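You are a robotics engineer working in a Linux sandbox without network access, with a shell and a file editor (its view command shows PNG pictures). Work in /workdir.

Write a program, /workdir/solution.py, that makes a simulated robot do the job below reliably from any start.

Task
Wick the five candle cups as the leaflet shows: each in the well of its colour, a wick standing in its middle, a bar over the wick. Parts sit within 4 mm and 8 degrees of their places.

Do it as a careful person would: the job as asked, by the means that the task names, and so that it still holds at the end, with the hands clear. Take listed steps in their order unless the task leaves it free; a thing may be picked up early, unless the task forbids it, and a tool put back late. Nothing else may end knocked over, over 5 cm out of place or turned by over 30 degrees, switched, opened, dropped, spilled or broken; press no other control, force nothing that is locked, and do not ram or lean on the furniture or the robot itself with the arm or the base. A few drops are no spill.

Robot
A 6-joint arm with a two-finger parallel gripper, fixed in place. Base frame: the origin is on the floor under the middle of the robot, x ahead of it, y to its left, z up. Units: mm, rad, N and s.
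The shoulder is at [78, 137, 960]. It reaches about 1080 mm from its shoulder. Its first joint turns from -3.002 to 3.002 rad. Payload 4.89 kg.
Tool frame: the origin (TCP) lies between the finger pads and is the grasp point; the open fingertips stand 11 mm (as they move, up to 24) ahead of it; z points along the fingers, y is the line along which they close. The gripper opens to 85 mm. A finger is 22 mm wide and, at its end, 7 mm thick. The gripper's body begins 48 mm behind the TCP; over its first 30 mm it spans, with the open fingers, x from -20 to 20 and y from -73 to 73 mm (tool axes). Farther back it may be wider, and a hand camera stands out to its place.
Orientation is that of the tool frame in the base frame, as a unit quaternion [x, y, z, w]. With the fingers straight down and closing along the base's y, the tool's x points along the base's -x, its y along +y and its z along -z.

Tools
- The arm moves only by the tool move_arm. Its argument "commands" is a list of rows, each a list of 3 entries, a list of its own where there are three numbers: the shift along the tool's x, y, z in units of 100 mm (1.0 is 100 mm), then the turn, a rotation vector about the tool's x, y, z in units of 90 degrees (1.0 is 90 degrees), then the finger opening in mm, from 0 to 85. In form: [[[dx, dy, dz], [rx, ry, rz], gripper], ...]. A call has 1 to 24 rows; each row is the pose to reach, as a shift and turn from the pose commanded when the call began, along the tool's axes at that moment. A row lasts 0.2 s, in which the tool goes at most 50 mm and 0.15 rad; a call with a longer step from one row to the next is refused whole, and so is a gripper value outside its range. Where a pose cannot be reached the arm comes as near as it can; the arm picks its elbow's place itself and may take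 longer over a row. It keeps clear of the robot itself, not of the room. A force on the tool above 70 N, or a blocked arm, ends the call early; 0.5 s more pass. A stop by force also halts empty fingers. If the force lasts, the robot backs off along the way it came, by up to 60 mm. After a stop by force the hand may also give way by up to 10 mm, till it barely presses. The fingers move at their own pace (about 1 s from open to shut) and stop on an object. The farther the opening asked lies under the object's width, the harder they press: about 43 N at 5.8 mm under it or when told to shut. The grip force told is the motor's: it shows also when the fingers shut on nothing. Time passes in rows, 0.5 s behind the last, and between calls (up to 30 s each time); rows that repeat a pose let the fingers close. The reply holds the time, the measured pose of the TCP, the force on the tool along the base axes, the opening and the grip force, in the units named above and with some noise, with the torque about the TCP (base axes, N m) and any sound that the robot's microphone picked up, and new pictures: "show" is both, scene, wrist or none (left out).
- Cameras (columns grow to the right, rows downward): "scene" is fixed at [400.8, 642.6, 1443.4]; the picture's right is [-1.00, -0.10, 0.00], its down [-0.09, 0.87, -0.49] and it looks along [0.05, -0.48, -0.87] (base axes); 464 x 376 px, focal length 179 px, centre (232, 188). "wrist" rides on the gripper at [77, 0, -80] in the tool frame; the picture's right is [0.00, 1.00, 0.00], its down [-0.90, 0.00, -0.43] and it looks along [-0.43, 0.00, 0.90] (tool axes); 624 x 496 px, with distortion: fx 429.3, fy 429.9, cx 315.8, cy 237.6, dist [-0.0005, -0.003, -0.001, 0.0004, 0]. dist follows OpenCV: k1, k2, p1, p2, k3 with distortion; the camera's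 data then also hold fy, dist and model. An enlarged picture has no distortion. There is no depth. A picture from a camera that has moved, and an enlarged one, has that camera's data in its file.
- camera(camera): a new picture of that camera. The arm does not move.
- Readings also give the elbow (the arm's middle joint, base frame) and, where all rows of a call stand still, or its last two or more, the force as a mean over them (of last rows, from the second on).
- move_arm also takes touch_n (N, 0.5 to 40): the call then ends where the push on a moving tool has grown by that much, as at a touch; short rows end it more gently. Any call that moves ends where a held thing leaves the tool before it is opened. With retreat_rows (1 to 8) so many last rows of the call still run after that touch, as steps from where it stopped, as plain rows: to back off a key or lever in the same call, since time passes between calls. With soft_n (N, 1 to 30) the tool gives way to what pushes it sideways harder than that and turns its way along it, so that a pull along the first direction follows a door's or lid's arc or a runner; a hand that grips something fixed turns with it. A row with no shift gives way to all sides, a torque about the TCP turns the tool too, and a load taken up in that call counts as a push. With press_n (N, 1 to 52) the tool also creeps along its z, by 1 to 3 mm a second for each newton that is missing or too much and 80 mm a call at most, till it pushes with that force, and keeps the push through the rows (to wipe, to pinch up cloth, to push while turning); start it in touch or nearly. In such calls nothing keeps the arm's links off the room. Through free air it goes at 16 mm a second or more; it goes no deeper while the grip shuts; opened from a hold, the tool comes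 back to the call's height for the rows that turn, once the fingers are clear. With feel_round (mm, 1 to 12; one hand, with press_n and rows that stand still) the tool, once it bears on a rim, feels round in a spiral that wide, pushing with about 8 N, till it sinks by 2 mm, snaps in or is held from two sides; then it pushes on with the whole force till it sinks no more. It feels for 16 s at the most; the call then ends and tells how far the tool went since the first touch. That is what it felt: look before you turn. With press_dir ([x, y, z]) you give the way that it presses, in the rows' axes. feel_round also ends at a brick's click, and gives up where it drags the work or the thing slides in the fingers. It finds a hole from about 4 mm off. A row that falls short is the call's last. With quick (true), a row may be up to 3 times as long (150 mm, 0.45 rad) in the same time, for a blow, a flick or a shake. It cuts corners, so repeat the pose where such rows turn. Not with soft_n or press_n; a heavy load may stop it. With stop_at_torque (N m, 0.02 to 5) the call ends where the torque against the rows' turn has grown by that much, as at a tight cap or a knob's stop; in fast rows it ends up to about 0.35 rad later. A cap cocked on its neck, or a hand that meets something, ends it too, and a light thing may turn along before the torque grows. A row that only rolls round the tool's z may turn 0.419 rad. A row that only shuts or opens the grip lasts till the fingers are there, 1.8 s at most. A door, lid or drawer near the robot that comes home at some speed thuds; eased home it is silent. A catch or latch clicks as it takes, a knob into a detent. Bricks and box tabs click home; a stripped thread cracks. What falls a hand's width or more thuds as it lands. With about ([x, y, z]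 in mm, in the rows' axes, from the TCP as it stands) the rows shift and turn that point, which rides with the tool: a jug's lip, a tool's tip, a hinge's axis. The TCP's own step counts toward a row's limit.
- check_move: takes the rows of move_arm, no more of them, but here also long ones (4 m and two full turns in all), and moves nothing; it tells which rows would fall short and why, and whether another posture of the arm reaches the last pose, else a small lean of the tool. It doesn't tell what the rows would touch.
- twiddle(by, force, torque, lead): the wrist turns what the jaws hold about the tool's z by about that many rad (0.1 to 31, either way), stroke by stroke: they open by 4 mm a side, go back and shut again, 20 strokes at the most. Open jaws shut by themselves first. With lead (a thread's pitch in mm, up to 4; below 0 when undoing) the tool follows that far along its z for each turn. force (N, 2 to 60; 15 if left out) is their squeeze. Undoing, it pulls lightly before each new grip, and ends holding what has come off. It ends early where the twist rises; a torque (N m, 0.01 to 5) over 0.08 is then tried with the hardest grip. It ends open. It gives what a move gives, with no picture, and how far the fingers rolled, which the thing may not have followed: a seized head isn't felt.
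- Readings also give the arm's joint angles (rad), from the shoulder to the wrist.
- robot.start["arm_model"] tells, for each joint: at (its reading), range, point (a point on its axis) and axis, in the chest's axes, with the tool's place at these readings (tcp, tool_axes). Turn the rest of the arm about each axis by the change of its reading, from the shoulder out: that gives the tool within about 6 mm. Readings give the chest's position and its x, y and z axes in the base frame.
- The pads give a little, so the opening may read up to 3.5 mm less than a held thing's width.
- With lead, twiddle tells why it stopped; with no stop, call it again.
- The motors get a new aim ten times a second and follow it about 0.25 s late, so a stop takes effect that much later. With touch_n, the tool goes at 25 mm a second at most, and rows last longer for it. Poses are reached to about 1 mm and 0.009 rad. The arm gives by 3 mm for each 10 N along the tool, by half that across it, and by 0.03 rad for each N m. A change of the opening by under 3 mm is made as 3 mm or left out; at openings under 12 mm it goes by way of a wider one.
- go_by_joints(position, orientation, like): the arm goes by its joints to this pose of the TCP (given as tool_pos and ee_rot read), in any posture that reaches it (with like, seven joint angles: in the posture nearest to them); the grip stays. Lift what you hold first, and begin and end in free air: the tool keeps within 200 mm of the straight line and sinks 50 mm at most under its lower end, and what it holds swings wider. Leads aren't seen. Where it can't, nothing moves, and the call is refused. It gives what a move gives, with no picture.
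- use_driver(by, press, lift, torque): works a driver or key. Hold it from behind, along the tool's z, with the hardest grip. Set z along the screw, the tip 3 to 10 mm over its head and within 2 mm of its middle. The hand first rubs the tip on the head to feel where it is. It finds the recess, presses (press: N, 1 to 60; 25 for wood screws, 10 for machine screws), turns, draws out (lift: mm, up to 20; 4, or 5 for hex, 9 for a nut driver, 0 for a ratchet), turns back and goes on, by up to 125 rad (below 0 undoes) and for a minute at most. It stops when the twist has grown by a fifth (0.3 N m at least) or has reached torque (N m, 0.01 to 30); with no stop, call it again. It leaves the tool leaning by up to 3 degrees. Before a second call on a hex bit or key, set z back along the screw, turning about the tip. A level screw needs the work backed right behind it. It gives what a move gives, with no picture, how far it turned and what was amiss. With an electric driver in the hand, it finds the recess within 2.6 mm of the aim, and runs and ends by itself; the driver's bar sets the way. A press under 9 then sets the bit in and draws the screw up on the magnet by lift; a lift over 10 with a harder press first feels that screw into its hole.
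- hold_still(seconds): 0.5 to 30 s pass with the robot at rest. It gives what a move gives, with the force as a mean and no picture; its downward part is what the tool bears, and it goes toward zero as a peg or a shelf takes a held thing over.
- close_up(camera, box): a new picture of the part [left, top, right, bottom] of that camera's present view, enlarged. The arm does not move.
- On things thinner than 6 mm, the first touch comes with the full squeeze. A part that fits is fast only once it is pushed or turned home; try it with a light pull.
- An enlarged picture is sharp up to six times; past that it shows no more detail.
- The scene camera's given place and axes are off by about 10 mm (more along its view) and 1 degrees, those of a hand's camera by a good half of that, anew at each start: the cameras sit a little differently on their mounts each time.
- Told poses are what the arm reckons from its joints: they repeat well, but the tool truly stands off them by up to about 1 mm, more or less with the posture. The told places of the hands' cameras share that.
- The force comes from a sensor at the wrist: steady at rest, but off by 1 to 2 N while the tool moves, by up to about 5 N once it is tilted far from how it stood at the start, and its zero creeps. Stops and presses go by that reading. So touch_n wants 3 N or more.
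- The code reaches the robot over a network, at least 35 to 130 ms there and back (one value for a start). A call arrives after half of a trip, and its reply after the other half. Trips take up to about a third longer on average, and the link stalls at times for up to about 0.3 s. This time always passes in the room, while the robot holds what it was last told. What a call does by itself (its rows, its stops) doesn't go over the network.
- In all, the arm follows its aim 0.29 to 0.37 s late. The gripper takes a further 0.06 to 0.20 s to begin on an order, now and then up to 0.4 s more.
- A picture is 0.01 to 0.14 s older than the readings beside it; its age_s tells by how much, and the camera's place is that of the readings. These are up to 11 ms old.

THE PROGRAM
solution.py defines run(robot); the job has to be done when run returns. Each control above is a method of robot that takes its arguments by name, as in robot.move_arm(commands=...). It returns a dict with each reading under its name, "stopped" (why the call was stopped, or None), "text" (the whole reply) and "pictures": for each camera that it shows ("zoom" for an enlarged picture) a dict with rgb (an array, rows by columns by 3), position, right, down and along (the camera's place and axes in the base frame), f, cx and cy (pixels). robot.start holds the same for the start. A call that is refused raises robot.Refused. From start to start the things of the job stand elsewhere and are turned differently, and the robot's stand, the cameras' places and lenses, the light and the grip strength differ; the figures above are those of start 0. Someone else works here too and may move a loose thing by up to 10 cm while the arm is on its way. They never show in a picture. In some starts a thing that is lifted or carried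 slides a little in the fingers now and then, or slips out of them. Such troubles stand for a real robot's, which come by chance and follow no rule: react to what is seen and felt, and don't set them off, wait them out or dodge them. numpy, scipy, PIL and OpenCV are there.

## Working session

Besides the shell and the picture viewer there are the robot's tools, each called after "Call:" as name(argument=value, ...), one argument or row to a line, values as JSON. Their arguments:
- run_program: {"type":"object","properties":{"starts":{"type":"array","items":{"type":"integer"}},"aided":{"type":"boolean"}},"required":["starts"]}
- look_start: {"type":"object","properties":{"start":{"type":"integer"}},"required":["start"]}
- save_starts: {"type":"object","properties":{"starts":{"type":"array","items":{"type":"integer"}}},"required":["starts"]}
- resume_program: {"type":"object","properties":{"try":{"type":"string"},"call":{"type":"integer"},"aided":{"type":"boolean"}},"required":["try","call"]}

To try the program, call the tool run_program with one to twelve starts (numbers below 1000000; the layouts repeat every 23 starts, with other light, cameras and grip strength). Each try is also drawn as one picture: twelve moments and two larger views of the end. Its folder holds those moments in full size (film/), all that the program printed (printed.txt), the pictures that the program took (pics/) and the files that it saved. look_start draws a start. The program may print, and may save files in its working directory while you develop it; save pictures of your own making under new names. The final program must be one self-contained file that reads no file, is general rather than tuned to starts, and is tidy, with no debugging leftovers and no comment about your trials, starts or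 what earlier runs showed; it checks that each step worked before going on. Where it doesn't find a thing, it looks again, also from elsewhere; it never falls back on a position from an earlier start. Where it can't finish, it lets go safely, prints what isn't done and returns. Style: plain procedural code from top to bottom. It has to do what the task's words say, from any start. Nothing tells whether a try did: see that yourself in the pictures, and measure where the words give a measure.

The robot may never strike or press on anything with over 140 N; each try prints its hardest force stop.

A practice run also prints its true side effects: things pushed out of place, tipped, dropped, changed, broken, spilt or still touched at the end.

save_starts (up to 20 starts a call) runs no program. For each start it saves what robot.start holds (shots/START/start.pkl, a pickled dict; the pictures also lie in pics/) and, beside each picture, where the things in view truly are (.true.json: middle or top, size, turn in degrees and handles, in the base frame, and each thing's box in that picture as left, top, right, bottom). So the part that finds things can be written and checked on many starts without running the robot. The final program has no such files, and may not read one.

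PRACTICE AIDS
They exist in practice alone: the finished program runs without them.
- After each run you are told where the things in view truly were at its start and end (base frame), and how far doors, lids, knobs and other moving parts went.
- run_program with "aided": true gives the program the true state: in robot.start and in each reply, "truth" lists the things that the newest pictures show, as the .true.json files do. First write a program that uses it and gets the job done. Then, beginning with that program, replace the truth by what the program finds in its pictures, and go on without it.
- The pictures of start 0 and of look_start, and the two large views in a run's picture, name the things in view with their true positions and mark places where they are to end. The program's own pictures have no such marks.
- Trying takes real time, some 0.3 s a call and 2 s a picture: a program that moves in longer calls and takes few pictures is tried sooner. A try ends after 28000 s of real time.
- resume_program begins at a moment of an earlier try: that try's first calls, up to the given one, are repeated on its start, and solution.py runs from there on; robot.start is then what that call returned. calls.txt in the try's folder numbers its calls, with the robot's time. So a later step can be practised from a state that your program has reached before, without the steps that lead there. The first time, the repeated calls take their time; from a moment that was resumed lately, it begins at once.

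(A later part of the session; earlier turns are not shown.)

```bash
cd /workdir; cat src/c_find.py src/d_motion.py
```

```text
# ---------------------------------------------------------------- finding the parts

MAP_STEP = 1.5
ACCEPT = {"cup": 0.45, "wick": 0.5, "bar": 0.5}
LEAST_PROOF = {"wick": 0.38, "bar": 0.45}


def ground_map(world):
    """A grid of points on the ground, over the board and the table around it."""
    x, y = np.meshgrid(span(570, MAP_STEP), np.arange(-390, 280, MAP_STEP))
    points = carry(world.board, np.dstack([x, y, 0 * x]))
    points[..., 2] = ground(world, points)
    return points


def open_ground(world, points):
    """Which points of a map are taken up neither by the surroundings nor by a known part."""
    bodies = surroundings(world) + [solid(part.pose, (0, 0, 45), 26) for part in world.parts if part.kind == "cup"]
    return np.all([gap_to(body, points) > body.margin for body in bodies], axis=0)


def map_of(views, points, layer):
    """The mean of layer(view, pixels) over the views that show each point of a grid."""
    total, count = 0, 0
    for view in views:
        pixels = project(view, points)
        free = sample(view.free, pixels, cv2.INTER_NEAREST)[..., None]
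        total, count = total + np.atleast_3d(layer(view, pixels)) * free, count + free
    return np.float32(total / np.maximum(count, 1.3))


def peaks(values, count, least, spacing):
    rows, columns = np.nonzero((values >= cv2.dilate(values, np.ones((spacing, spacing)))) & (values > least))
    order = np.argsort(-values[rows, columns])[:count]
    return list(zip(rows[order], columns[order]))


def stroke(degrees, length, along=0.0, across=0.0):
    """A filter that averages a map over a line at this heading and offset."""
    kernel = np.zeros((55, 55), np.float32)
    points = carry(turn(Z, degrees), grid(along + span(length / 2, 0.5), [across], [0]))
    columns, rows = np.int32(np.round(27 + points[:, :2] / MAP_STEP)).T
    np.add.at(kernel, (rows, columns), 1 / len(points))
    return kernel


def has_colour(rgb, label):
    """Where a picture has a label's colour; yellow is judged strictly, to tell it from wood."""
    (hue, saturation), (tint, vivid) = hue_and_saturation(rgb), hue_and_saturation(label)
    leeway, share = (6, 0.8) if 30 < tint < 70 else (20, 0.6)
    return (hue_gap(hue, tint) < leeway) & (saturation > share * vivid)


def cup_colour(world, views, pose):
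    """The number of the well whose label has the colour of the cup at this pose, or None."""
    votes = np.zeros(len(world.colours))
    for view in views:
        edges = outline("cup", carry(inv(pose), view.camera[:3, 3]))
        points = carry(pose, edges[np.hypot(edges[:, 0], edges[:, 1]) > 25, :3] * (0.93, 0.93, 0.97))
        seen = sample(view.rgb, project(view, points))[in_sight(view, points) & unscreened(view, points)]
        if len(seen):
            votes += [has_colour(seen, label).mean() / len(views) for label in world.colours]
    return int(np.argmax(votes)) if votes.max() > 0.2 else None


def mouth_up(world, views, pose, colour):
    """The cup's pose, turned over if its coloured base shows where its mouth should be."""
    vote = 0
    for view in views:
        eye = carry(inv(pose), view.camera[:3, 3])
        end = carry(pose, ring(np.sign(eye[2]) * 27.5 * Z, 9, 12)[:, :3])
        if abs(unit(eye)[2]) > 0.3 and (in_sight(view, end) & unscreened(view, end)).all():
            vote += unit(eye)[2] * (0.5 - has_colour(sample(view.rgb, project(view, end)), world.colours[colour]).mean())
    return pose if vote >= 0 else pose @ turn(Y, 180)


def cup_seeds(world, views):
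    seeds = [part.pose[:3, 3] for part in world.parts if part.kind == "cup"]
    known = len(seeds)
    for view, label in itertools.product(views, world.colours):
        mask = np.uint8(has_colour(view.rgb, label)) & view.free
        mask = cv2.morphologyEx(mask, cv2.MORPH_CLOSE, np.ones((5, 5), np.uint8))
        for contour in cv2.findContours(mask, cv2.RETR_EXTERNAL, cv2.CHAIN_APPROX_SIMPLE)[0]:
            centre, sides, _ = cv2.minAreaRect(contour)
            spot = on_level(view, [centre], world.board[2, 3] + 33)[0]
            scale = (spot - view.camera[:3, 3]) @ view.camera[:3, 2] / view.lens[0, 0]
            local = carry(inv(world.board), spot)
            if (40 < min(sides) * scale and max(sides) * scale < 125 and abs(local[0]) < 570
                    and -390 < local[1] < 260 and all(norm(spot - seed) > 14 for seed in seeds)):
                seeds.append(spot)
    for seed in seeds[known:]:
        place = shift(seed[0], seed[1], ground(world, seed) + 27)
        guesses = ([place, shift(0, 0, -WELL_DEPTH) @ place]
                   + [shift(0, 0, -3) @ place @ turn(Z, yaw) @ turn(Y, 17) for yaw in range(0, 360, 45)]
                   + [place @ turn(Z, yaw) @ turn(Y, 90) for yaw in range(0, 180, 15)])
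        yield guesses, grid(span(15, 3), span(15, 3), [-7, 0, 7])


def wick_seeds(world, views):
    def thin_and_light(view, pixels):
        light = view.rgb.min(axis=2)
        ridge = cv2.morphologyEx(light, cv2.MORPH_TOPHAT, np.ones((11, 11))) / (0.3 * np.float32(light) + 10)
        return sample(cv2.dilate(np.minimum(ridge, 1), np.ones((2, 2))), pixels)

    points = ground_map(world)
    free = open_ground(world, points)
    levels = [map_of(views, points + height * Z, thin_and_light)[..., 0] for height in (5, 15, 30, 45, 60, 75)]
    for spot in peaks((np.mean(levels[1:], axis=0) + np.min(levels[1:], axis=0)) * free, 12, 0.6, 9):
        yield [shift(*(points[spot] + 40 * Z))], grid(span(4, 1), span(4, 1), [0])
    yaws = np.arange(0, 180, 4)
    lines = np.array([np.uint8(250 * cv2.filter2D(levels[0], -1, stroke(yaw, 70)) + 1) for yaw in yaws])
    standing_out = cv2.GaussianBlur((lines.max(0) - np.median(lines, axis=0)) / 250, (3, 3), 0.4)
    for spot in peaks(standing_out * free, 10, 0.3, 21):
        way = turn(Z, yaws[np.argmax(lines[:, spot[0], spot[1]])] + heading(world.board[:3, 0]))
        place = shift(*(points[spot] + 6 * Z)) @ way
        yield ([place @ turn(Z, yaw) @ turn(Y, tilt) for yaw in (0, 180) for tilt in (96, 89)],
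               grid(span(15, 1.5), span(3, 1), [-3, 0, 3]) @ way[:3, :3].T)
    for cup in [part for part in world.parts if part.kind == "cup"]:
        foot = cup.pose @ shift(0, 0, CUP_FLOOR - 27.5)
        yield ([foot @ shift(0, 0, 40)] + [foot @ turn(Z, yaw) @ turn(Y, tilt) @ shift(0, 0, 40 + tilt / 6)
                                           for yaw in range(0, 360, 30) for tilt in (8, 18, 28)],
               grid(span(10, 2), span(10, 2), [0]))


def bar_seeds(world, views):
    def edges_and_greyness(view, pixels):
        flat = sample(np.float32(view.rgb), pixels)
        gx, gy = cv2.Sobel(flat, -1, 1, 0) / 8, cv2.Sobel(flat, -1, 0, 1) / 8
        xx, xy, yy = (gx * gx).sum(2), (gx * gy).sum(2), (gy * gy).sum(2)
        grey = flat.min(2) > 0.66 * flat.max(2)
        return np.dstack([(xx - yy) / (xx + yy + 30), 2 * xy / (xx + yy + 30), grey])

    points, yaws = ground_map(world), np.arange(0, 180, 7.5)
    marks = np.zeros((len(yaws),) + points.shape[:2], np.float32)
    for height in (11, 18):
        cosine, sine, grey = cv2.split(map_of(views, points + height * Z, edges_and_greyness))
        for k, yaw in enumerate(yaws):
            across = cosine * np.cos(np.radians(2 * yaw)) + sine * np.sin(np.radians(2 * yaw))
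            sides = [cv2.filter2D(np.maximum(-across, 0), -1, stroke(yaw, 60, across=y)) for y in (7, -7)]
            ends = cv2.filter2D(np.maximum(across, 0), -1,
                                stroke(yaw + 90, 10, across=32.5) + stroke(yaw + 90, 10, across=-32.5))
            inside = cv2.filter2D(grey, -1, stroke(yaw, 60))
            marks[k] = np.maximum(marks[k], (np.minimum(*sides) + 0.3 * ends) * inside ** 2)
    for spot in peaks(marks.max(0) * open_ground(world, points), 22, 0.25, 11):
        way = turn(Z, yaws[np.argmax(marks[:, spot[0], spot[1]])] + heading(world.board[:3, 0]))
        place = shift(*(points[spot] + 8 * Z)) @ way
        yield ([place @ turn(Y, pitch) @ turn(X, roll) for pitch in (0, 11, -11)
                for roll in (0, 28, -28, 90, -90, 180)],
               grid(span(6, 2), span(6, 2), span(7.5, 2.5)) @ way[:3, :3].T)
    for cup in [part for part in world.parts if part.kind == "cup"]:
        yield ([cup.pose @ shift(0, 0, 30) @ turn(Z, yaw) for yaw in range(0, 180, 10)],
               grid(span(21, 3), span(21, 3), [0, 3]))


def body_points(kind, pose):
    """Points that lie well inside a part's material."""
    if kind == "cup":
        return carry(pose, np.vstack([ring(height * Z, 24, 12)[:, :3] for height in (-10, 10, 25)]))
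    return carry(pose, grid([0], [0], span(36, 4)) if kind == "wick" else grid(span(30, 5), [-4, 4], [3]))


def in_a_cup(world, kind, pose):
    return kind == "wick" and any(part.kind == "cup" and distance(part.pose, pose) < 33 for part in world.parts)


def is_covered(world, part):
    """Whether a wick has a bar over it, or a cup has a wick or a bar."""
    return any(KINDS.index(other.kind) > KINDS.index(part.kind) and level_distance(other.pose, part.pose) < 20
               and other.pose[2, 3] > part.pose[2, 3] - 10 for other in world.parts)


def is_possible(world, kind, pose):
    """Whether a part could be at this pose: on something, but not inside anything."""
    points = body_points(kind, pose)
    gaps = np.min([gap_to(body, points) for body in obstacles(world)], axis=0)
    heights = points[:, 2] - ground(world, points)
    if in_a_cup(world, kind, pose):
        return True
    sunk = np.mean((gaps < -0.5) | (heights < -0.5))
    return sunk < 0.15 and min(gaps.min(), heights.min()) < (22 if kind == "cup" else 13)


def settled(world, views, kind, pose, mark, least):
    """A fitted pose and its score, made upright and exact in height if the part is in a seat or stands flat."""
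    place = min((seat(world, kind, well) for well in ALL_WELLS), key=lambda place: distance(place, pose))
    if distance(place, pose) < 10:
        tied = best_fit(views, kind, [place], grid(span(2, 1), span(2, 1), [0]), 1.5, least=least, slack=TIED)
        return tied if tied[1] > mark - 0.1 else (pose, mark)
    height = ground(world, pose[:3, 3]) + HALF_HEIGHT[kind]
    if kind != "bar" and abs(pose[2, 3] - height) < 2.5 and angle(pose[:3, 2], Z) < 2.5:
        pose = shift(*pose[:2, 3], height) @ turn(Z, heading(pose[:3, 0]))
    return pose, mark


def proof(world, view, kind, pose):
    """The shares of a part's ends and of its middle that lie on edges which the jig doesn't account for."""
    found = match(view, kind, pose, 3)
    if not found:
        return 0.0, 0.0
    _, pixels, normals, _ = drawn(view, "jig", world.jig)
    apart = (found.pixels + found.offset[:, None] * found.normals)[:, None] - pixels
    taken = (abs((apart * normals).sum(2)) < 2) & (norm(apart, axis=2) < 8) & (abs(found.normals @ normals.T) > 0.9)
    support, whole = found.support * ~taken.any(1), outline(kind, carry(inv(pose), view.camera[:3, 3]))[:, :3]
    ends, all_ends = [(abs(points[:, 0]) > 27.5) | (points[:, 2] < -36)
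                      for points in (carry(inv(pose), found.points), whole)]
    return support[ends].sum() / max(all_ends.sum(), 1), support[~ends].sum() / max((~all_ends).sum(), 12)


def is_convincing(world, views, kind, pose):
    """Whether a wick or a bar is as pale as they are, and two of the views show most of it.

    Of a wick in a cup only the rod counts.
    """
    colour = colour_at(views, body_points(kind, pose))
    ends, middles = np.array([proof(world, view, kind, pose) for view in views]).T
    proofs, least = (middles, 0.48) if in_a_cup(world, kind, pose) else (np.sqrt(ends * middles), LEAST_PROOF[kind])
    return colour.min() > 0.6 * colour.max() and np.sort(proofs)[-2:].mean() > least


def views_of(views, point, count=5):
    """The nearest views that show a point."""
    showing = [view for view in views if in_sight(view, point[None])[0]]
    return sorted(showing, key=lambda view: norm(view.camera[:3, 3] - point))[:count]


def forget(world, *parts):
    world.parts = [other for other in world.parts if not among(other, parts)]


def add_parts(world, views, kind):
    """Add the parts of this kind that two of the views show and that aren't known yet."""
    found, bodies = [], obstacles(world)
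    for guesses, offsets in {"cup": cup_seeds, "wick": wick_seeds, "bar": bar_seeds}[kind](world, views):
        near = screened(views_of(views, guesses[0][:3, 3]), bodies, guesses[0][:3, 3])
        if len(near) < 2:
            continue
        pose, mark = best_fit(near, kind, guesses, offsets, 2 if kind == "cup" else 1.2, tries=8, least=2)
        colour = cup_colour(world, near, pose) if kind == "cup" else None
        if colour is not None:
            pose = fit(near, kind, mouth_up(world, near, pose, colour))
            mark = score(near, kind, pose, least=2)
        pose, mark = settled(world, near, kind, pose, mark, least=2)
        if mark > ACCEPT[kind] and (colour is not None if kind == "cup" else is_convincing(world, near, kind, pose)):
            found.append(Record(kind=kind, pose=pose, mark=mark, colour=colour, failures=0, failed_tools=[]))
    for part in sorted(found, key=lambda part: -part.mark):
        same = [other for other in world.parts if other.kind == kind]
        twins = [other for other in same if kind == "cup" and other.colour == part.colour]
        if (all(distance(part.pose, other.pose) > 13 for other in same) and is_possible(world, kind, part.pose)
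                and not any(part.mark < 0.68 or among(twin, found) for twin in twins)):
            forget(world, *twins)
            world.parts.append(part)

# ---------------------------------------------------------------- the arm's reach and the room around the hand

ARM_REACH = 815
ARM_FOLDED = 165
ROLL_LIMIT = 2.9
TRAVEL_HEIGHT = 88


class Trouble(Exception):
    """A step didn't go as expected."""


def wrist_joints(world, position, pointing):
    """The middles of the wrist's three joints for this place and direction of the tool."""
    third = position - 242 * pointing
    x, y, _ = third - world.shoulder
    swing = np.arctan2(y, x) - np.arcsin(min(1, 133.5 / np.hypot(x, y)))
    side = np.array([-np.sin(swing), np.cos(swing), 0])
    second = third - 100 * unit(np.cross(pointing, side))
    return second - 133.5 * side, second, third


def reach_left(world, tool, nearest=-np.inf):
    """How far the wrist is from the end of the arm's reach, and from a least distance to the stand."""
    wrist = wrist_joints(world, tool[:3, 3], tool[:3, 2])[0] - world.shoulder
    return min(ARM_REACH - norm(wrist), norm(wrist[:2]) - nearest)


def roll_of(world, tool):
    """The angle of the arm's last joint at this pose."""
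    _, second, third = wrist_joints(world, tool[:3, 3], tool[:3, 2])
    x, y, _ = (third - second) @ tool[:3, :3]
    return np.arctan2(y, -x)


def rolled(world, position, pointing, roll):
    """The tool's pose with this place, direction and angle of the last joint."""
    _, second, third = wrist_joints(world, position, pointing)
    y = np.cross(third - second, pointing) / 100
    return frame(np.c_[np.cross(y, pointing), y, pointing], position) @ turn(Z, np.degrees(roll))


def pointing_down(yaw, pitch=0):
    return turn(Z, yaw) @ turn(Y, 180 + pitch)


def lean(tool):
    return angle(tool[:3, 2], -Z)


def way_out(tool):
    """The steepest direction in which the hand can leave without brushing what lies between the pads."""
    return unit(Z - tool[2, 1] * tool[:3, 1])


def backed_off(tool, height):
    return shift(*way_out(tool) * height / way_out(tool)[2]) @ tool


@lru_cache(maxsize=None)
def hand_balls(gap):
    """Balls (place in the tool's frame, radius) that make up the fingers, the body and the camera."""
    def filled(low, high, step, radius):
        points = grid(*[np.linspace(a, b, int(np.ceil((b - a) / step)) + 1) for a, b in zip(low, high)])
        return np.c_[points, np.full(len(points), radius)]

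    finger = np.vstack([filled(*box, step, radius)
                        for box, step, radius in zip(finger_boxes(gap), (4, 6, 8, 11), (0, 0, 1, 3))])
    camera = filled((-16, -14, -17), (16, 14, -5), 11, 9)
    camera[:, :3] = carry(frame(CAMERA_AXES, CAMERA_PLACE), camera[:, :3])
    return np.vstack([finger, finger * (1, -1, 1, 1), camera, filled((-16, -40, -80), (16, 40, -54), 11, 6),
                      filled((30, 0, -120), (70, 0, -110), 20, 20), filled((0, 0, -200), (0, 0, -115), 20, 46),
                      filled((-50, -24, -135), (-50, 24, -95), 20, 16)])


def arm_balls(world, tool, gap):
    balls = hand_balls(round(gap))
    first, second, third = wrist_joints(world, tool[:3, 3], tool[:3, 2])
    wrist = np.vstack([third - 30 * tool[:3, 2], np.linspace(third, second, 4), np.linspace(second, first, 5)])
    return np.vstack([carry(tool, balls[:, :3]), wrist]), np.r_[balls[:, 3], np.full(len(wrist), 66)]


def crowding(world, bodies, tool, gap):
    """A cost for how near the hand comes to these solids; infinite if it meets one or the ground."""
    points, radii = arm_balls(world, tool, gap)
    if (points[:, 2] - radii - ground(world, points)).min() < 0:
        return np.inf
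    cost = 0
    for body in bodies:
        if body.margin > 10 or (gap_to(body, points[::7]) - radii[::7]).min() < 50:
            spare = (gap_to(body, points) - radii).min() - body.margin
            if spare < 0:
                return np.inf
            cost = max(cost, max(0, body.comfort - spare) ** 2 / 3)
    return cost


def underside(world, tool):
    """The level of the lowest point of the hand and of what it holds."""
    points, radii = arm_balls(world, tool, world.opening)
    level = (points[:, 2] - radii).min()
    return min(level, extent(world.held.kind, tool @ world.in_hand)[0]) if world.held else level


# ---------------------------------------------------------------- moving

def take_reply(world, reply):
    """Note the readings; with a picture, give its view. The camera's pose is the finer reading."""
    world.reply, world.gap, view = reply, reply["finger_gap"], None
    world.tool = frame(Rotation.from_quat(reply["ee_rot"]).as_matrix(), reply["tool_pos"] + world.offset)
    if "wrist" in (reply.get("pictures") or {}):
        view = make_view(reply["pictures"]["wrist"], world.gap, world.mount, world.camera_place)
        world.offset = view.tool[:3, 3] - reply["tool_pos"]
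        world.tool = view.tool
    return view


def in_steps(start, poses, step):
    """The poses with as many more between them as the limits of a row ask for."""
    path = []
    for pose in poses:
        change = twist_of(inv(start) @ pose)
        count = int(max(norm(change[:3]) / step, norm(change[3:]) / 0.14)) + 1
        path += [start @ twist(change * (k + 1) / count) for k in range(count)]
        start = pose
    return path


def move(world, poses, step=45, picture=False, **options):
    """Go through the poses, or until a call is stopped; gives the view from the end if asked."""
    view, done = None, 0
    while done < len(poses):
        rows, last = [], world.tool
        while done < len(poses) and len(rows) < 24:
            path = in_steps(last, [poses[done]], step)
            if len(rows) + len(path) <= 24:
                done += 1
            rows += path[:24 - len(rows)]
            last = rows[-1]
        changes = [twist_of(inv(world.tool) @ pose) for pose in rows]
        commands = [[list(change[:3] / 100), list(change[3:] / (np.pi / 2)), world.opening] for change in changes]
        show = {"show": "wrist"} if picture and done == len(poses) else {}
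        view = take_reply(world, world.robot.move_arm(commands=commands, **options, **show))
        if world.reply["stopped"]:
            break
    return view


def move_freely(world, poses, step=45, picture=False):
    """Move where nothing should be met; before a picture, let the arm come to rest."""
    view = move(world, poses + poses[-1:] * (2 if picture else 0), step, picture)
    if world.reply["stopped"]:
        raise Trouble(world.reply["stopped"])
    return view


def feel_down(world, poses, force):
    """Move until something is touched, and tell by how much the last pose's height was missed."""
    move(world, poses, step=20, touch_n=force)
    return world.tool[2, 3] - poses[-1][2, 3]


def set_opening(world, opening):
    world.opening = float(np.clip(opening, 0, 85))
    move(world, [world.tool])


def holds(world, width):
    """Whether the fingers' opening tells of something this wide between them."""
    return max(width - 4.5, 1.5) < world.gap < width + 3


def let_go(world):
    world.held = None
    set_opening(world, world.hold.opening)


def aloft(world, tool):
    """The pose, raised if need be until the hand and its load pass over everything on the table."""
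    return backed_off(tool, max(0, world.jig[2, 3] + TRAVEL_HEIGHT - underside(world, tool)))


def back_off(world):
    """After a trouble: open the fingers if they have lost their load, and rise."""
    if world.held and (not holds(world, world.hold.width) or "left the tool" in (world.reply["stopped"] or "")):
        let_go(world)
    move(world, [aloft(world, world.tool)], step=25)


def swing(world, start, end):
    """Poses from one to another, with the last joint turning within its range."""
    rolls = roll_of(world, start), roll_of(world, end)
    count = int(max(distance(start, end) / 43, abs(rolls[1] - rolls[0]) / 0.125,
                    angle(start[:3, 2], end[:3, 2]) / 7)) + 1
    return [rolled(world, start[:3, 3] * (1 - k) + end[:3, 3] * k, unit(start[:3, 2] * (1 - k) + end[:3, 2] * k),
                   rolls[0] * (1 - k) + rolls[1] * k) for k in np.arange(1, count + 1) / count]


def travel(world, goal):
    """Go up, across and down to a pose, and give the view from there.

    Where the direct way is barred, the hand goes by way of the room before the board.
    """
    start, end = aloft(world, world.tool), aloft(world, goal)
    middle = carry(world.board, (np.clip(carry(inv(world.board), (start + end)[:3, 3] / 2)[0], -150, 150), -120, 160))
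    hub = rolled(world, middle, -Z, (roll_of(world, start) + roll_of(world, end)) / 2)
    for stops in ([start, end], [start, hub, end]):
        path = [aloft(world, pose) for a, b in zip(stops, stops[1:]) for pose in swing(world, a, b)]
        if all(reach_left(world, pose) > 2 and crowding(world, surroundings(world), pose, world.opening) < np.inf
               for pose in path):
            break
    rise = [start, start] if distance(start, world.tool) > 5 else []
    sink = [end, goal] if distance(end, goal) > 1 else []
    return move_freely(world, rise + path + sink, picture=True)


def arrive(world, goal):
    """Travel to a pose that has to be reached."""
    view = travel(world, goal)
    if distance(world.tool, goal) > 4: log('  arrival off %.1f %.1f' % (distance(world.tool, goal), angle(world.tool[:3, 2], goal[:3, 2]))) #D
    if distance(world.tool, goal) > 6 or angle(world.tool[:3, 2], goal[:3, 2]) > 3:
        raise Trouble("the arm falls short")
    return view
```

```bash
cd /workdir; cat src/e_plan.py src/f_look.py src/z_debug.py tmp/build.py
```

```text
# ---------------------------------------------------------------- choosing how to take and set down a part

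def grip(base, tip, pitch, width, cost, skew=0):
    """Holds in a part's frame: the fingertips' middle at `tip`, the hand pitched about the closing line.

    A skewed hold comes down rolled about the part's x; the closing fingers then turn the part true.
    """
    pose = base @ shift(*tip) @ pointing_down(0, pitch) @ shift(0, 0, -fingertip(width))
    return [Record(pose=pose, approach=turn(X, skew) @ pose, width=width, opening=min(width + play, 85),
                   cost=cost + extra) for play, extra in ((18, 0), (9, 6))]


def bar_grips(pitch, sine, cosine):
    """Holds by the ends, across the width and across the thickness."""
    holds, pointing, sideways = [], -np.array([sine, 0, cosine]), np.array([-cosine, 0, sine])
    for (overlap, cost), x in itertools.product(((8.5, 4), (6.5, 10)), (0, 6, -6)):
        depth = overlap - 8 * abs(sine) - 6 * abs(cosine)
        holds += grip(turn(Z, 90), depth * pointing + x * sideways, pitch, 66, cost + abs(x))
    for x in (0, 16, -16) if abs(pitch) <= 45 else ():
        tip = np.array((x, 0, (-2.5 if pitch else -0.8) + 11 * abs(sine)))
        holds += grip(np.eye(4), tip, pitch, 16, abs(x) / 3)
        for sign in (1, -1):
            holds += grip(np.eye(4), tip - Z, pitch, 16, 15 + abs(x) / 3, skew=15 * sign)
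            holds += grip(np.eye(4), tip - 2 * Z, pitch, 16, 25 + abs(x) / 3, skew=30 * sign)
            for skew in (0, 15, -15):
                holds += grip(shift(0, 0, 2) @ turn(X, 90 * sign), tip, pitch, 8, 15 + abs(x) / 3 + abs(skew), skew)
    return holds


@lru_cache(maxsize=None)
def grips(kind):
    holds = []
    for pitch in (0, 15, -15, 25, -25, 35, -35, 45, -45, 60, -60, 90, -90, 120, -120, 135, -135, 150, -150, 180):
        sine, cosine = np.sin(np.radians(pitch)), np.cos(np.radians(pitch))
        if kind == "bar":
            holds += bar_grips(pitch, sine, cosine)
        if kind == "cup":
            holds += grip(np.eye(4), (-10 * sine, 0, 3.5 * cosine), pitch, 52, 0)
        if kind == "wick" and abs(pitch) <= 35:
            holds += grip(np.eye(4), 25 * Z, pitch, 3.5, 0)
        if kind == "wick" and -90 <= pitch <= -25:
            holds += grip(np.eye(4), (4.3 - 11 * cosine, 0, -2), pitch, 3.5, 10)
    return sorted(holds, key=lambda hold: hold.cost + (lean(hold.pose) / 15) ** 2)


def turned(kind, pose):
    """The poses that look the same as this one."""
    return [pose @ turn(Z, yaw) for yaw in range(0, 360, 180 if kind == "bar" else 10)]


def easiest(world, bodies, poses, hand, hold, bound):
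    """Among (cost, pose) of a part, the one that is easiest for the hand at `hand` in the part's frame."""
    options = []
    for extra, pose in poses:
        tool = pose @ hand
        cost = extra + (lean(tool) / 10) ** 2
        if cost < bound and lean(tool) < 67 and abs(tool[2, 1]) < 0.65:
            spare = min(reach_left(world, backed_off(tool, height), ARM_FOLDED) for height in (0, 125))
            roll = roll_of(world, tool)
            if spare > 8 and abs(roll) < ROLL_LIMIT:
                options.append((cost + max(0, 40 - spare) / 5 + 0.6 * abs(roll + 0.5), len(options), pose))
    best = bound, None
    for cost, _, pose in sorted(options):
        tight = 0
        for height, gap in ((0, hold.opening), (0, hold.width), (25, hold.opening), (55, hold.opening)):
            if cost + tight < best[0]:
                tight = max(tight, crowding(world, bodies, backed_off(pose @ hand, height), gap))
        if cost + tight < best[0]:
            best = cost + tight, pose
    return best


def seat(world, kind, well):
    """Where a part of this kind belongs at a well."""
    if kind == "cup":
        return world.jig @ shift(*WELLS[well]) @ shift(0, 0, 27.5 - WELL_DEPTH)
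    cup = seat(world, "cup", well)
    return cup @ shift(0, 0, CUP_FLOOR + 12.5) if kind == "wick" else cup @ shift(0, 0, 29.5) @ turn(Z, 90)


def sits_rightly(kind, pose, place):
    skew = angle(pose[:3, 0], place[:3, 0]) if kind == "bar" else 0
    return (distance(pose, place) < (6 if kind == "cup" else 3.5)
            and angle(pose[:3, 2], Z) < 6 and min(skew, 180 - skew) < 6)


def seated(world, kind, well):
    """The part that sits rightly at this well, or None."""
    place = seat(world, kind, well)
    for part in world.parts:
        if part.kind == kind and part.colour in (None, well) and sits_rightly(kind, part.pose, place):
            return part
    return None


def resting(world, kind, spot, attitude):
    """The pose of a part in this attitude a little above a spot on the board."""
    pose = world.board @ shift(*spot) @ attitude
    return shift(0, 0, world.board[2, 3] - extent(kind, pose)[0] + (4 if kind == "bar" else 1)) @ pose


def free_spot(world, part):
    """The spot on the board that is farthest from all else, where a part can be set down for a new hold."""
    spots, bodies = grid(range(-240, 121, 30), (-85, -55, -25), [0]), obstacles(world, part)
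    points = carry(world.board, spots + 15 * Z)
    free = np.min([gap_to(body, points) for body in bodies], axis=0)
    return spots[np.argmax(np.minimum(free, 130) - 0.03 * norm(points - part.pose[:3, 3], axis=1))]


def destinations(world, part, well):
    """Where a part may be brought, the best first: to its seat, upright on the board, lying on the board.

    Each is given as the well (or None), the poses with their costs, and the solids around them.
    """
    kind = part.kind
    if well is not None:
        place, under = seat(world, kind, well), [seated(world, other, well) for other in KINDS[:KINDS.index(kind)]]
        rim = [solid(seat(world, "cup", well), (0, 0, 27.5), 26, wall=3.7, margin=0.3, comfort=0)] if under else []
        yield (well, [(0, tipped(pose, 8) if kind == "wick" else pose) for pose in turned(kind, place)],
               close_to(obstacles(world, part, *under), place[:3, 3], 380) + rim)
    spot = free_spot(world, part)
    bodies = close_to(obstacles(world, part), carry(world.board, spot), 380)
    tilts = [(0, turn(X, 0))] + {"bar": [(6, turn(X, 25)), (6, turn(X, -25))],
                                 "cup": [(12, turn(Y, 15)), (12, turn(Y, -15))], "wick": []}[kind]
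    headings = (90, 270, 60, 120, 240, 300, 0, 180) if kind == "bar" else range(0, 360, 30)
    yield None, [(cost, resting(world, kind, spot, turn(Z, yaw) @ tilt))
                 for cost, tilt in tilts for yaw in headings], bodies
    over = {"bar": [turn(Z, 90) @ turn(X, 90), turn(Z, 90) @ turn(X, -90)],
            "cup": [turn(Y, 90), turn(Y, -90)], "wick": [turn(Y, 96), turn(Y, -96)]}[kind]
    yield None, [(0, resting(world, kind, spot, turn(Z, yaw) @ lying)) for lying in over for yaw in (0, 180)], bodies


def misgiving(part, tool):
    """A cost for coming at a part in a way that has failed before."""
    return 50 * sum(angle(tool[:3, 2], failed[:3, 2]) < 18 and angle(tool[:3, 1], failed[:3, 1]) < 25
                    for failed in part.failed_tools)


def plan_pick(world, part, well, leeway=0):
    """The easiest hold that brings a part to a well, or else to where it is easier to take; or None.

    The hand may come closer than usual to the things around the part by `leeway`.
    """
    here = [Record(**{**vars(body), "margin": body.margin - leeway})
            for body in close_to(obstacles(world, part), part.pose[:3, 3], 380)]
    start = part.pose if part.kind == "bar" else about_axis(part.pose[:3, 3], part.pose[:3, 2])
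    poses = turned(part.kind, start)
    for target, goals, there in destinations(world, part, well):
        best = Record(cost=150, hold=None)
        for hold in grips(part.kind):
            put_cost, goal = easiest(world, there, goals, hold.pose, hold, best.cost - hold.cost)
            if goal is not None:
                starts = [(misgiving(part, pose @ hold.approach), pose) for pose in poses]
                cost, pose = easiest(world, here, starts, hold.approach, hold, best.cost - hold.cost - put_cost)
                if pose is not None:
                    best = Record(cost=hold.cost + put_cost + cost, hold=hold, tool=pose @ hold.approach,
                                  goal=goal, well=target)
        if best.hold:
            return best
    return None


def plan_put(world, well):
    """The well (or None) and the pose to bring the held part to, as it now sits in the hand.

    Where nothing else suits, it goes onto the board as it hangs from a hand that points down.
    """
    for target, goals, there in destinations(world, world.held, well):
        raised = [(cost + 30, shift(0, 0, 4) @ pose) for cost, pose in goals if target is None]
        _, goal = easiest(world, there, goals + raised, inv(world.in_hand), world.hold, 150)
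        if goal is not None:
            return target, goal
    tool = rolled(world, carry(world.board, free_spot(world, world.held)), -Z, 0)
    return None, shift(0, 0, world.board[2, 3] - underside(world, tool)) @ tool @ world.in_hand

# ---------------------------------------------------------------- looking around

# Places on the board to look at (x, y), each with the hand's yaw and pitch.
SURVEY = [(-290, -20, 150, 0), (-330, -90, 125, 0), (-330, -70, 80, 10), (-250, -80, 100, 20),
          (-130, -150, 125, 10), (-30, -100, 75, 20), (90, -240, 50, 10), (180, -200, 110, 10),
          (270, -150, 60, 10), (300, 40, 35, 0), (350, 100, 60, 0), (330, 80, 90, 0), (300, -10, 125, 0)]
WIDER_SURVEY = [(420, 100, 60, 0), (450, -40, 100, 0), (430, -150, 40, 0), (300, -280, 70, 10), (150, -280, 30, 10),
                (0, -280, 100, 10), (-150, -260, 60, 10), (-320, -220, 130, 10), (-400, -60, 120, 0),
                (-360, 100, 100, 0), (-280, 90, 135, 0), (-100, 20, 60, 0), (120, 0, 110, 0), (260, 120, 70, 0)]
JIG_VIEWS = [(-70, 100, 130, 0), (70, 100, 125, 0), (70, 100, 50, 0), (-70, 100, 55, 0)]


def hide_held(world, view):
    """Mark the pixels that the held part covers."""
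    if world.held and world.held.kind != "wick":
        pixels = project(view, carry(view.tool @ world.in_hand, EDGES[world.held.kind][:, :3]))
        cover = cv2.fillConvexPoly(np.zeros_like(view.free), cv2.convexHull(np.int32(pixels)), 1)
        view.free = view.free & (1 - cv2.dilate(cover, np.ones((7, 7), np.uint8)))


def look(world, places, away=350, height=10):
    """Views of places on the board, past what is held; the hand leans out where it can't reach otherwise."""
    views, sight = [], CAMERA_PLACE + CAMERA_AXES @ (0.35 * away if world.held else 0, 0, away)
    if not world.held:
        world.opening = 85
    for x, y, yaw, pitch in places:
        target = shift(*carry(world.board, (x, y, height)))
        for leaning in range(pitch, -45, -10):
            tool = target @ pointing_down(yaw, leaning) @ shift(*-sight)
            if (reach_left(world, tool) > 20 and abs(roll_of(world, tool)) < ROLL_LIMIT
                    and crowding(world, surroundings(world), tool, 85) < np.inf):
                try:
                    views.append(travel(world, aloft(world, tool)))
                    hide_held(world, views[-1])
                except Trouble as trouble:
                    print(f"Leaving out a view: {trouble}")
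                    back_off(world)
                break
    return views


def refit(world, views, kind, pose, *ignored, least=1):
    """A part's pose in these views, close to the one expected, and its score."""
    views = screened(views, obstacles(world, *ignored), pose[:3, 3])
    guesses = [pose] + [pose @ turn(X, roll) for roll in (10, -10) if kind == "bar"]
    offsets = grid(span(4, 1), span(4, 1), [0] if len(views) == 1 else [-2, 0, 2])
    slack = (3, 3, 0.2 if len(views) == 1 else 3, 0.1, 0.1, 0.1)
    return settled(world, views, kind, *best_fit(views, kind, guesses, offsets, 1.5, least=least, slack=slack), least)


def refit_in_cup(world, views, cup, *ignored):
    """The pose and the score of a wick in a cup at this pose: upright, unless a leaning one fits better."""
    upright = shift(*cup[:3, 3] + (CUP_FLOOR + 12.5) * Z)
    views, offsets = screened(views, obstacles(world, *ignored), upright[:3, 3]), grid(span(2, 1), span(2, 1), [0])
    standing = best_fit(views, "wick", [upright], offsets, 1.5, slack=TIED)
    guesses = [shift(0, 0, tilt / 6) @ tipped(upright, tilt, yaw)
               for tilt in (3, 6, 9) for yaw in range(0, 360, 30)]
    leaning = best_fit(views, "wick", guesses, offsets, 1.5, tries=6, slack=(2, 2, 0.1, 0.05, 0.05, 0.05))
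    log('     in cup: standing %.2f leaning %.2f tilt %.0f' % (standing[1], leaning[1], angle(leaning[0][:3, 2], Z))) #D
    return leaning if leaning[1] > standing[1] + 0.1 else standing


def update_jig(world, views):
    """Follow the jig, with what it bears, if it has been moved."""
    views = screened(views_of(views, world.jig[:3, 3]), obstacles(world)[1:], world.jig[:3, 3], 200)
    if len(views) < 2 or score(views, "jig", world.jig, least=2) > 0.4:
        return
    guesses = [world.jig @ turn(Z, yaw) for yaw in span(20, 2)]
    pose, mark = best_fit(views, "jig", guesses, grid(span(110, 5), span(110, 5), [0]), 3, least=2, slack=FLAT)
    log('JIG', pose[:3, 3], mark) #D
    if mark > 0.45:
        for part in world.parts:
            if ground(world, part.pose[:3, 3]) == world.jig[2, 3]:
                part.pose = pose @ inv(world.jig) @ part.pose
        world.jig = pose


def judge(world, views, part):
    """A known part's pose and score in these views; None if they don't show enough of its place.

    A wick under a bar doesn't show well in any.
    """
    near = views_of(views, part.pose[:3, 3])
    showing = [view for view in screened(near, obstacles(world, part), part.pose[:3, 3])
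               if agreement(view, part.kind, part.pose) is not None]
    if len(showing) < 2 or (part.kind == "wick" and is_covered(world, part)):
        return None
    return refit(world, near, part.kind, part.pose, part, least=2)


def take_stock(world, views, well=None):
    """Bring the list of parts up to date; those in their seats only at a well that the views were taken of."""
    update_jig(world, views)
    for kind in KINDS:
        elsewhere = [seated(world, kind, other) for other in ALL_WELLS if other != well]
        for part in [part for part in world.parts if part.kind == kind and not among(part, elsewhere)]:
            seen = judge(world, views, part)
            if seen:
                log('stock', kind, part.pose[:3, 3], '->', seen[0][:3, 3], 'tilt %.1f mark %.2f' % (angle(seen[0][:3, 2], Z), seen[1])) #D
                part.pose, part.mark = seen
                if part.mark < ACCEPT[kind]:
                    forget(world, part)
        if sum(part.kind == kind and part.failures < 3 for part in world.parts + [world.held] if part) < len(WELLS):
            add_parts(world, views, kind)
    dbg_stock(world, views) #D


def sides_of(world, point, *sides):
    """Places for views of a point; each side is a yaw, counted from the way the arm reaches, and a pitch."""
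    x, y, _ = carry(inv(world.board), point)
    return [(x, y, heading(point - world.shoulder) + yaw, pitch) for yaw, pitch in sides]


def close_views(world, well):
    """Views of a well from close by, which show the floor of its cup."""
    places = sides_of(world, seat(world, "cup", well)[:3, 3], (-60, 10), (0, 10), (60, 10))
    return look(world, places, away=230, height=55)


def inspect(world, well):
    log('INSPECT', well) #D
    take_stock(world, close_views(world, well), well)


def in_doubt(world, views, well):
    """Whether these views speak against a part that is thought to sit rightly at a well."""
    for part in filter(None, [seated(world, kind, well) for kind in KINDS]):
        seen = judge(world, views, part)
        log('  well', well, part.kind, seen and (seen[0][:3, 3] - seat(world, part.kind, well)[:3, 3], 'tilt %.1f mark %.2f' % (angle(seen[0][:3, 2], Z), seen[1]))) #D
        if seen and (seen[1] < 0.55 or not sits_rightly(part.kind, seen[0], seat(world, part.kind, well))):
            return True
    return False


def look_around(world, point):
    """Take stock of what lies around a point, and of the wells near it."""
    views = look(world, sides_of(world, point, (-40, 0), (0, 10), (40, 0)))
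    take_stock(world, views)
    for well in ALL_WELLS:
        apart = level_distance(shift(*point), seat(world, "cup", well))
        if apart < 40 or (apart < 120 and in_doubt(world, views, well)):
            inspect(world, well)


def look_at_jig(world):
    """Check that all that has been seated is still in its place."""
    views = look(world, JIG_VIEWS, away=290, height=70)
    take_stock(world, views)
    for well in ALL_WELLS:
        if in_doubt(world, views, well):
            inspect(world, well)


def find_workplace(world):
    """Find the jig, the board and the parts, and how the camera sits on the hand; tells whether it did."""
    world.opening = 85
    for x, y in ((170, 480), (400, 420), (-60, 480), (170, 600), (170, 330)):
        tool = shift(*world.shoulder + (x, y, 150)) @ pointing_down(90, 5)
        first = move_freely(world, swing(world, world.tool, tool), picture=True)
        jig = spot_jig(first)
        if jig is None:
            continue
        world.jig, world.board = jig, facing_robot(jig) @ shift(0, -100, -JIG_SIZE[2])
        views = [first] + look(world, [(0, 60, 30, 0), (0, 60, 150, 0)])
        world.mount, world.jig = calibrate(views, jig)
        if score(views, "jig", world.jig) < 0.5:
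            world.mount = np.eye(4)
            continue
        world.board = find_board(views, world.jig)
        views += look(world, SURVEY)
        world.mount, world.jig = calibrate(views, world.jig)
        world.board = find_board(views, world.jig)
        world.colours = label_colours(views, world.jig)
        log('jig', world.jig[:3, 3], heading(world.jig[:3, 0]), 'board', world.board[:3, 3], heading(world.board[:3, 0]), 'mount', world.mount[:3, 3]) #D
        take_stock(world, views)
        return True
    return False


import pickle, time
np.set_printoptions(precision=1, suppress=True, linewidth=200)
CAP = 900
DBG = Record(world=None, n=0, file=None, calls=0)
NAMES = {'cup': 'candle cup', 'wick': 'tabbed wick', 'bar': 'centring bar', 'jig': 'pouring jig'}
def short(s): return None if s is None else s[:40]
def log(*a, quiet=False):
    if DBG.world is None: return
    print('%4d %5.0fs' % (DBG.calls, DBG.world.reply['t']), *a, file=DBG.file, flush=True)
def dbg_begin(world):
    DBG.world = world; DBG.file = open('log.txt', 'w'); robot = world.robot
    class Counting:
        def __getattr__(self, name):
            f = getattr(robot, name)
            if name in ('start', 'Refused'): return f
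            def g(*a, **k):
                DBG.calls += 1
                if world.reply['t'] > CAP: log('CAP'); raise SystemError('cap')
                r = f(*a, **k)
                if r.get('stopped') and 'as much as was asked' not in r['stopped']: log('STOP', r['stopped'], r['tool_pos'], r['finger_gap'])
                if 'out of reach' in r['text']: log('SHORT', [l for l in r['text'].splitlines() if 'out of reach' in l][0][40:], r['tool_pos'])
                return r
            return g
    world.robot = Counting()
def truth_err(world, kind, pose):
    T = [t for t in world.reply.get('truth') or [] if t['name'] == NAMES[kind]]
    if not T: return ''
    t = min(T, key=lambda t: norm(pose[:3, 3] - t['centre']))
    return 'vs truth %s tilt %.0f/%s' % (pose[:3, 3] - t['centre'], angle(pose[:3, 2], Z), t.get('tilt'))
def picture_of(view, items):
    im = np.uint8(np.clip(view.rgb, 0, 255))[:, :, ::-1].copy(); im[view.free == 0] = im[view.free == 0] // 4 * 3
    for kind, pose, colour in items:
        for u in drawn(view, kind, pose)[1]:
            if abs(u).max() < 2000: cv2.circle(im, tuple(np.int32(u * 16)), 12, colour, -1, cv2.LINE_AA, 4)
    return im
def keep(view):
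    d = dict(vars(view)); d['rgb'] = cv2.imencode('.png', DBG.world.reply['pictures']['wrist']['rgb'])[1]; d['pic'] = {k: v for k, v in DBG.world.reply['pictures']['wrist'].items() if k != 'rgb'}; d['mount'] = DBG.world.mount; d['free'] = cv2.imencode('.png', view.free)[1]; d['spread'] = {}; d['place'] = DBG.world.camera_place; d.pop('tensor'); return d
def dbg(world, name, view, kind, pose, mark, before):
    ch = twist_of(inv(before) @ pose)
    log('   ', name, kind, 'mark %.2f' % mark, 'd', pose[:3, 3] - before[:3, 3], 'rot', np.degrees(ch[3:]), truth_err(world, kind, pose))
    cv2.imwrite('d%04d_%s_%s.jpg' % (DBG.calls, name, kind), picture_of(view, [(kind, pose, (0, 0, 255))]))
    pickle.dump(dict(view=keep(view), kind=kind, pose=pose, before=before, truth=world.reply.get('truth'), jig=world.jig), open('d%04d_%s_%s.pkl' % (DBG.calls, name, kind), 'wb'))
def dbg_stock(world, views):
    log('parts:', ' '.join('%s%s(%d,%d,%d t%d %.2f)' % (p.kind[0], '' if p.colour is None else p.colour, *p.pose[:3, 3], angle(p.pose[:3, 2], Z), p.mark) for p in world.parts))
    ims = [picture_of(v, [(p.kind, p.pose, (0, 0, 255)) for p in world.parts]) for v in views]
    while len(ims) % 3: ims.append(0 * ims[0])
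    cv2.imwrite('d%04d_stock.jpg' % DBG.calls, np.vstack([np.hstack(ims[k:k + 3]) for k in range(0, len(ims), 3)]))
    dbg_state(world)
def dbg_state(world):
    pickle.dump({k: v for k, v in vars(world).items() if k not in ('robot', 'reply')}, open('s%04d.pkl' % DBG.calls, 'wb'))
def dbg_end(world):
    log('END undone', undone(world), 'cpu %.0f' % time.process_time(), 'MB', __import__('resource').getrusage(0).ru_maxrss // 1024); print('end t=%.0f' % world.reply['t'], 'undone', undone(world))
import glob,sys
final=len(sys.argv)>1
out=''
for f in sorted(glob.glob('/workdir/src/*.py')):
    if final and 'z_debug' in f: continue
    s=open(f).read()
    if final: s=''.join(l for l in s.splitlines(True) if not l.rstrip().endswith('#D'))
    out+=('\n' if out else '')+s
open('/workdir/solution.py','w').write(out)
compile(out,'solution.py','exec'); print(len(out.splitlines()),'lines')
```

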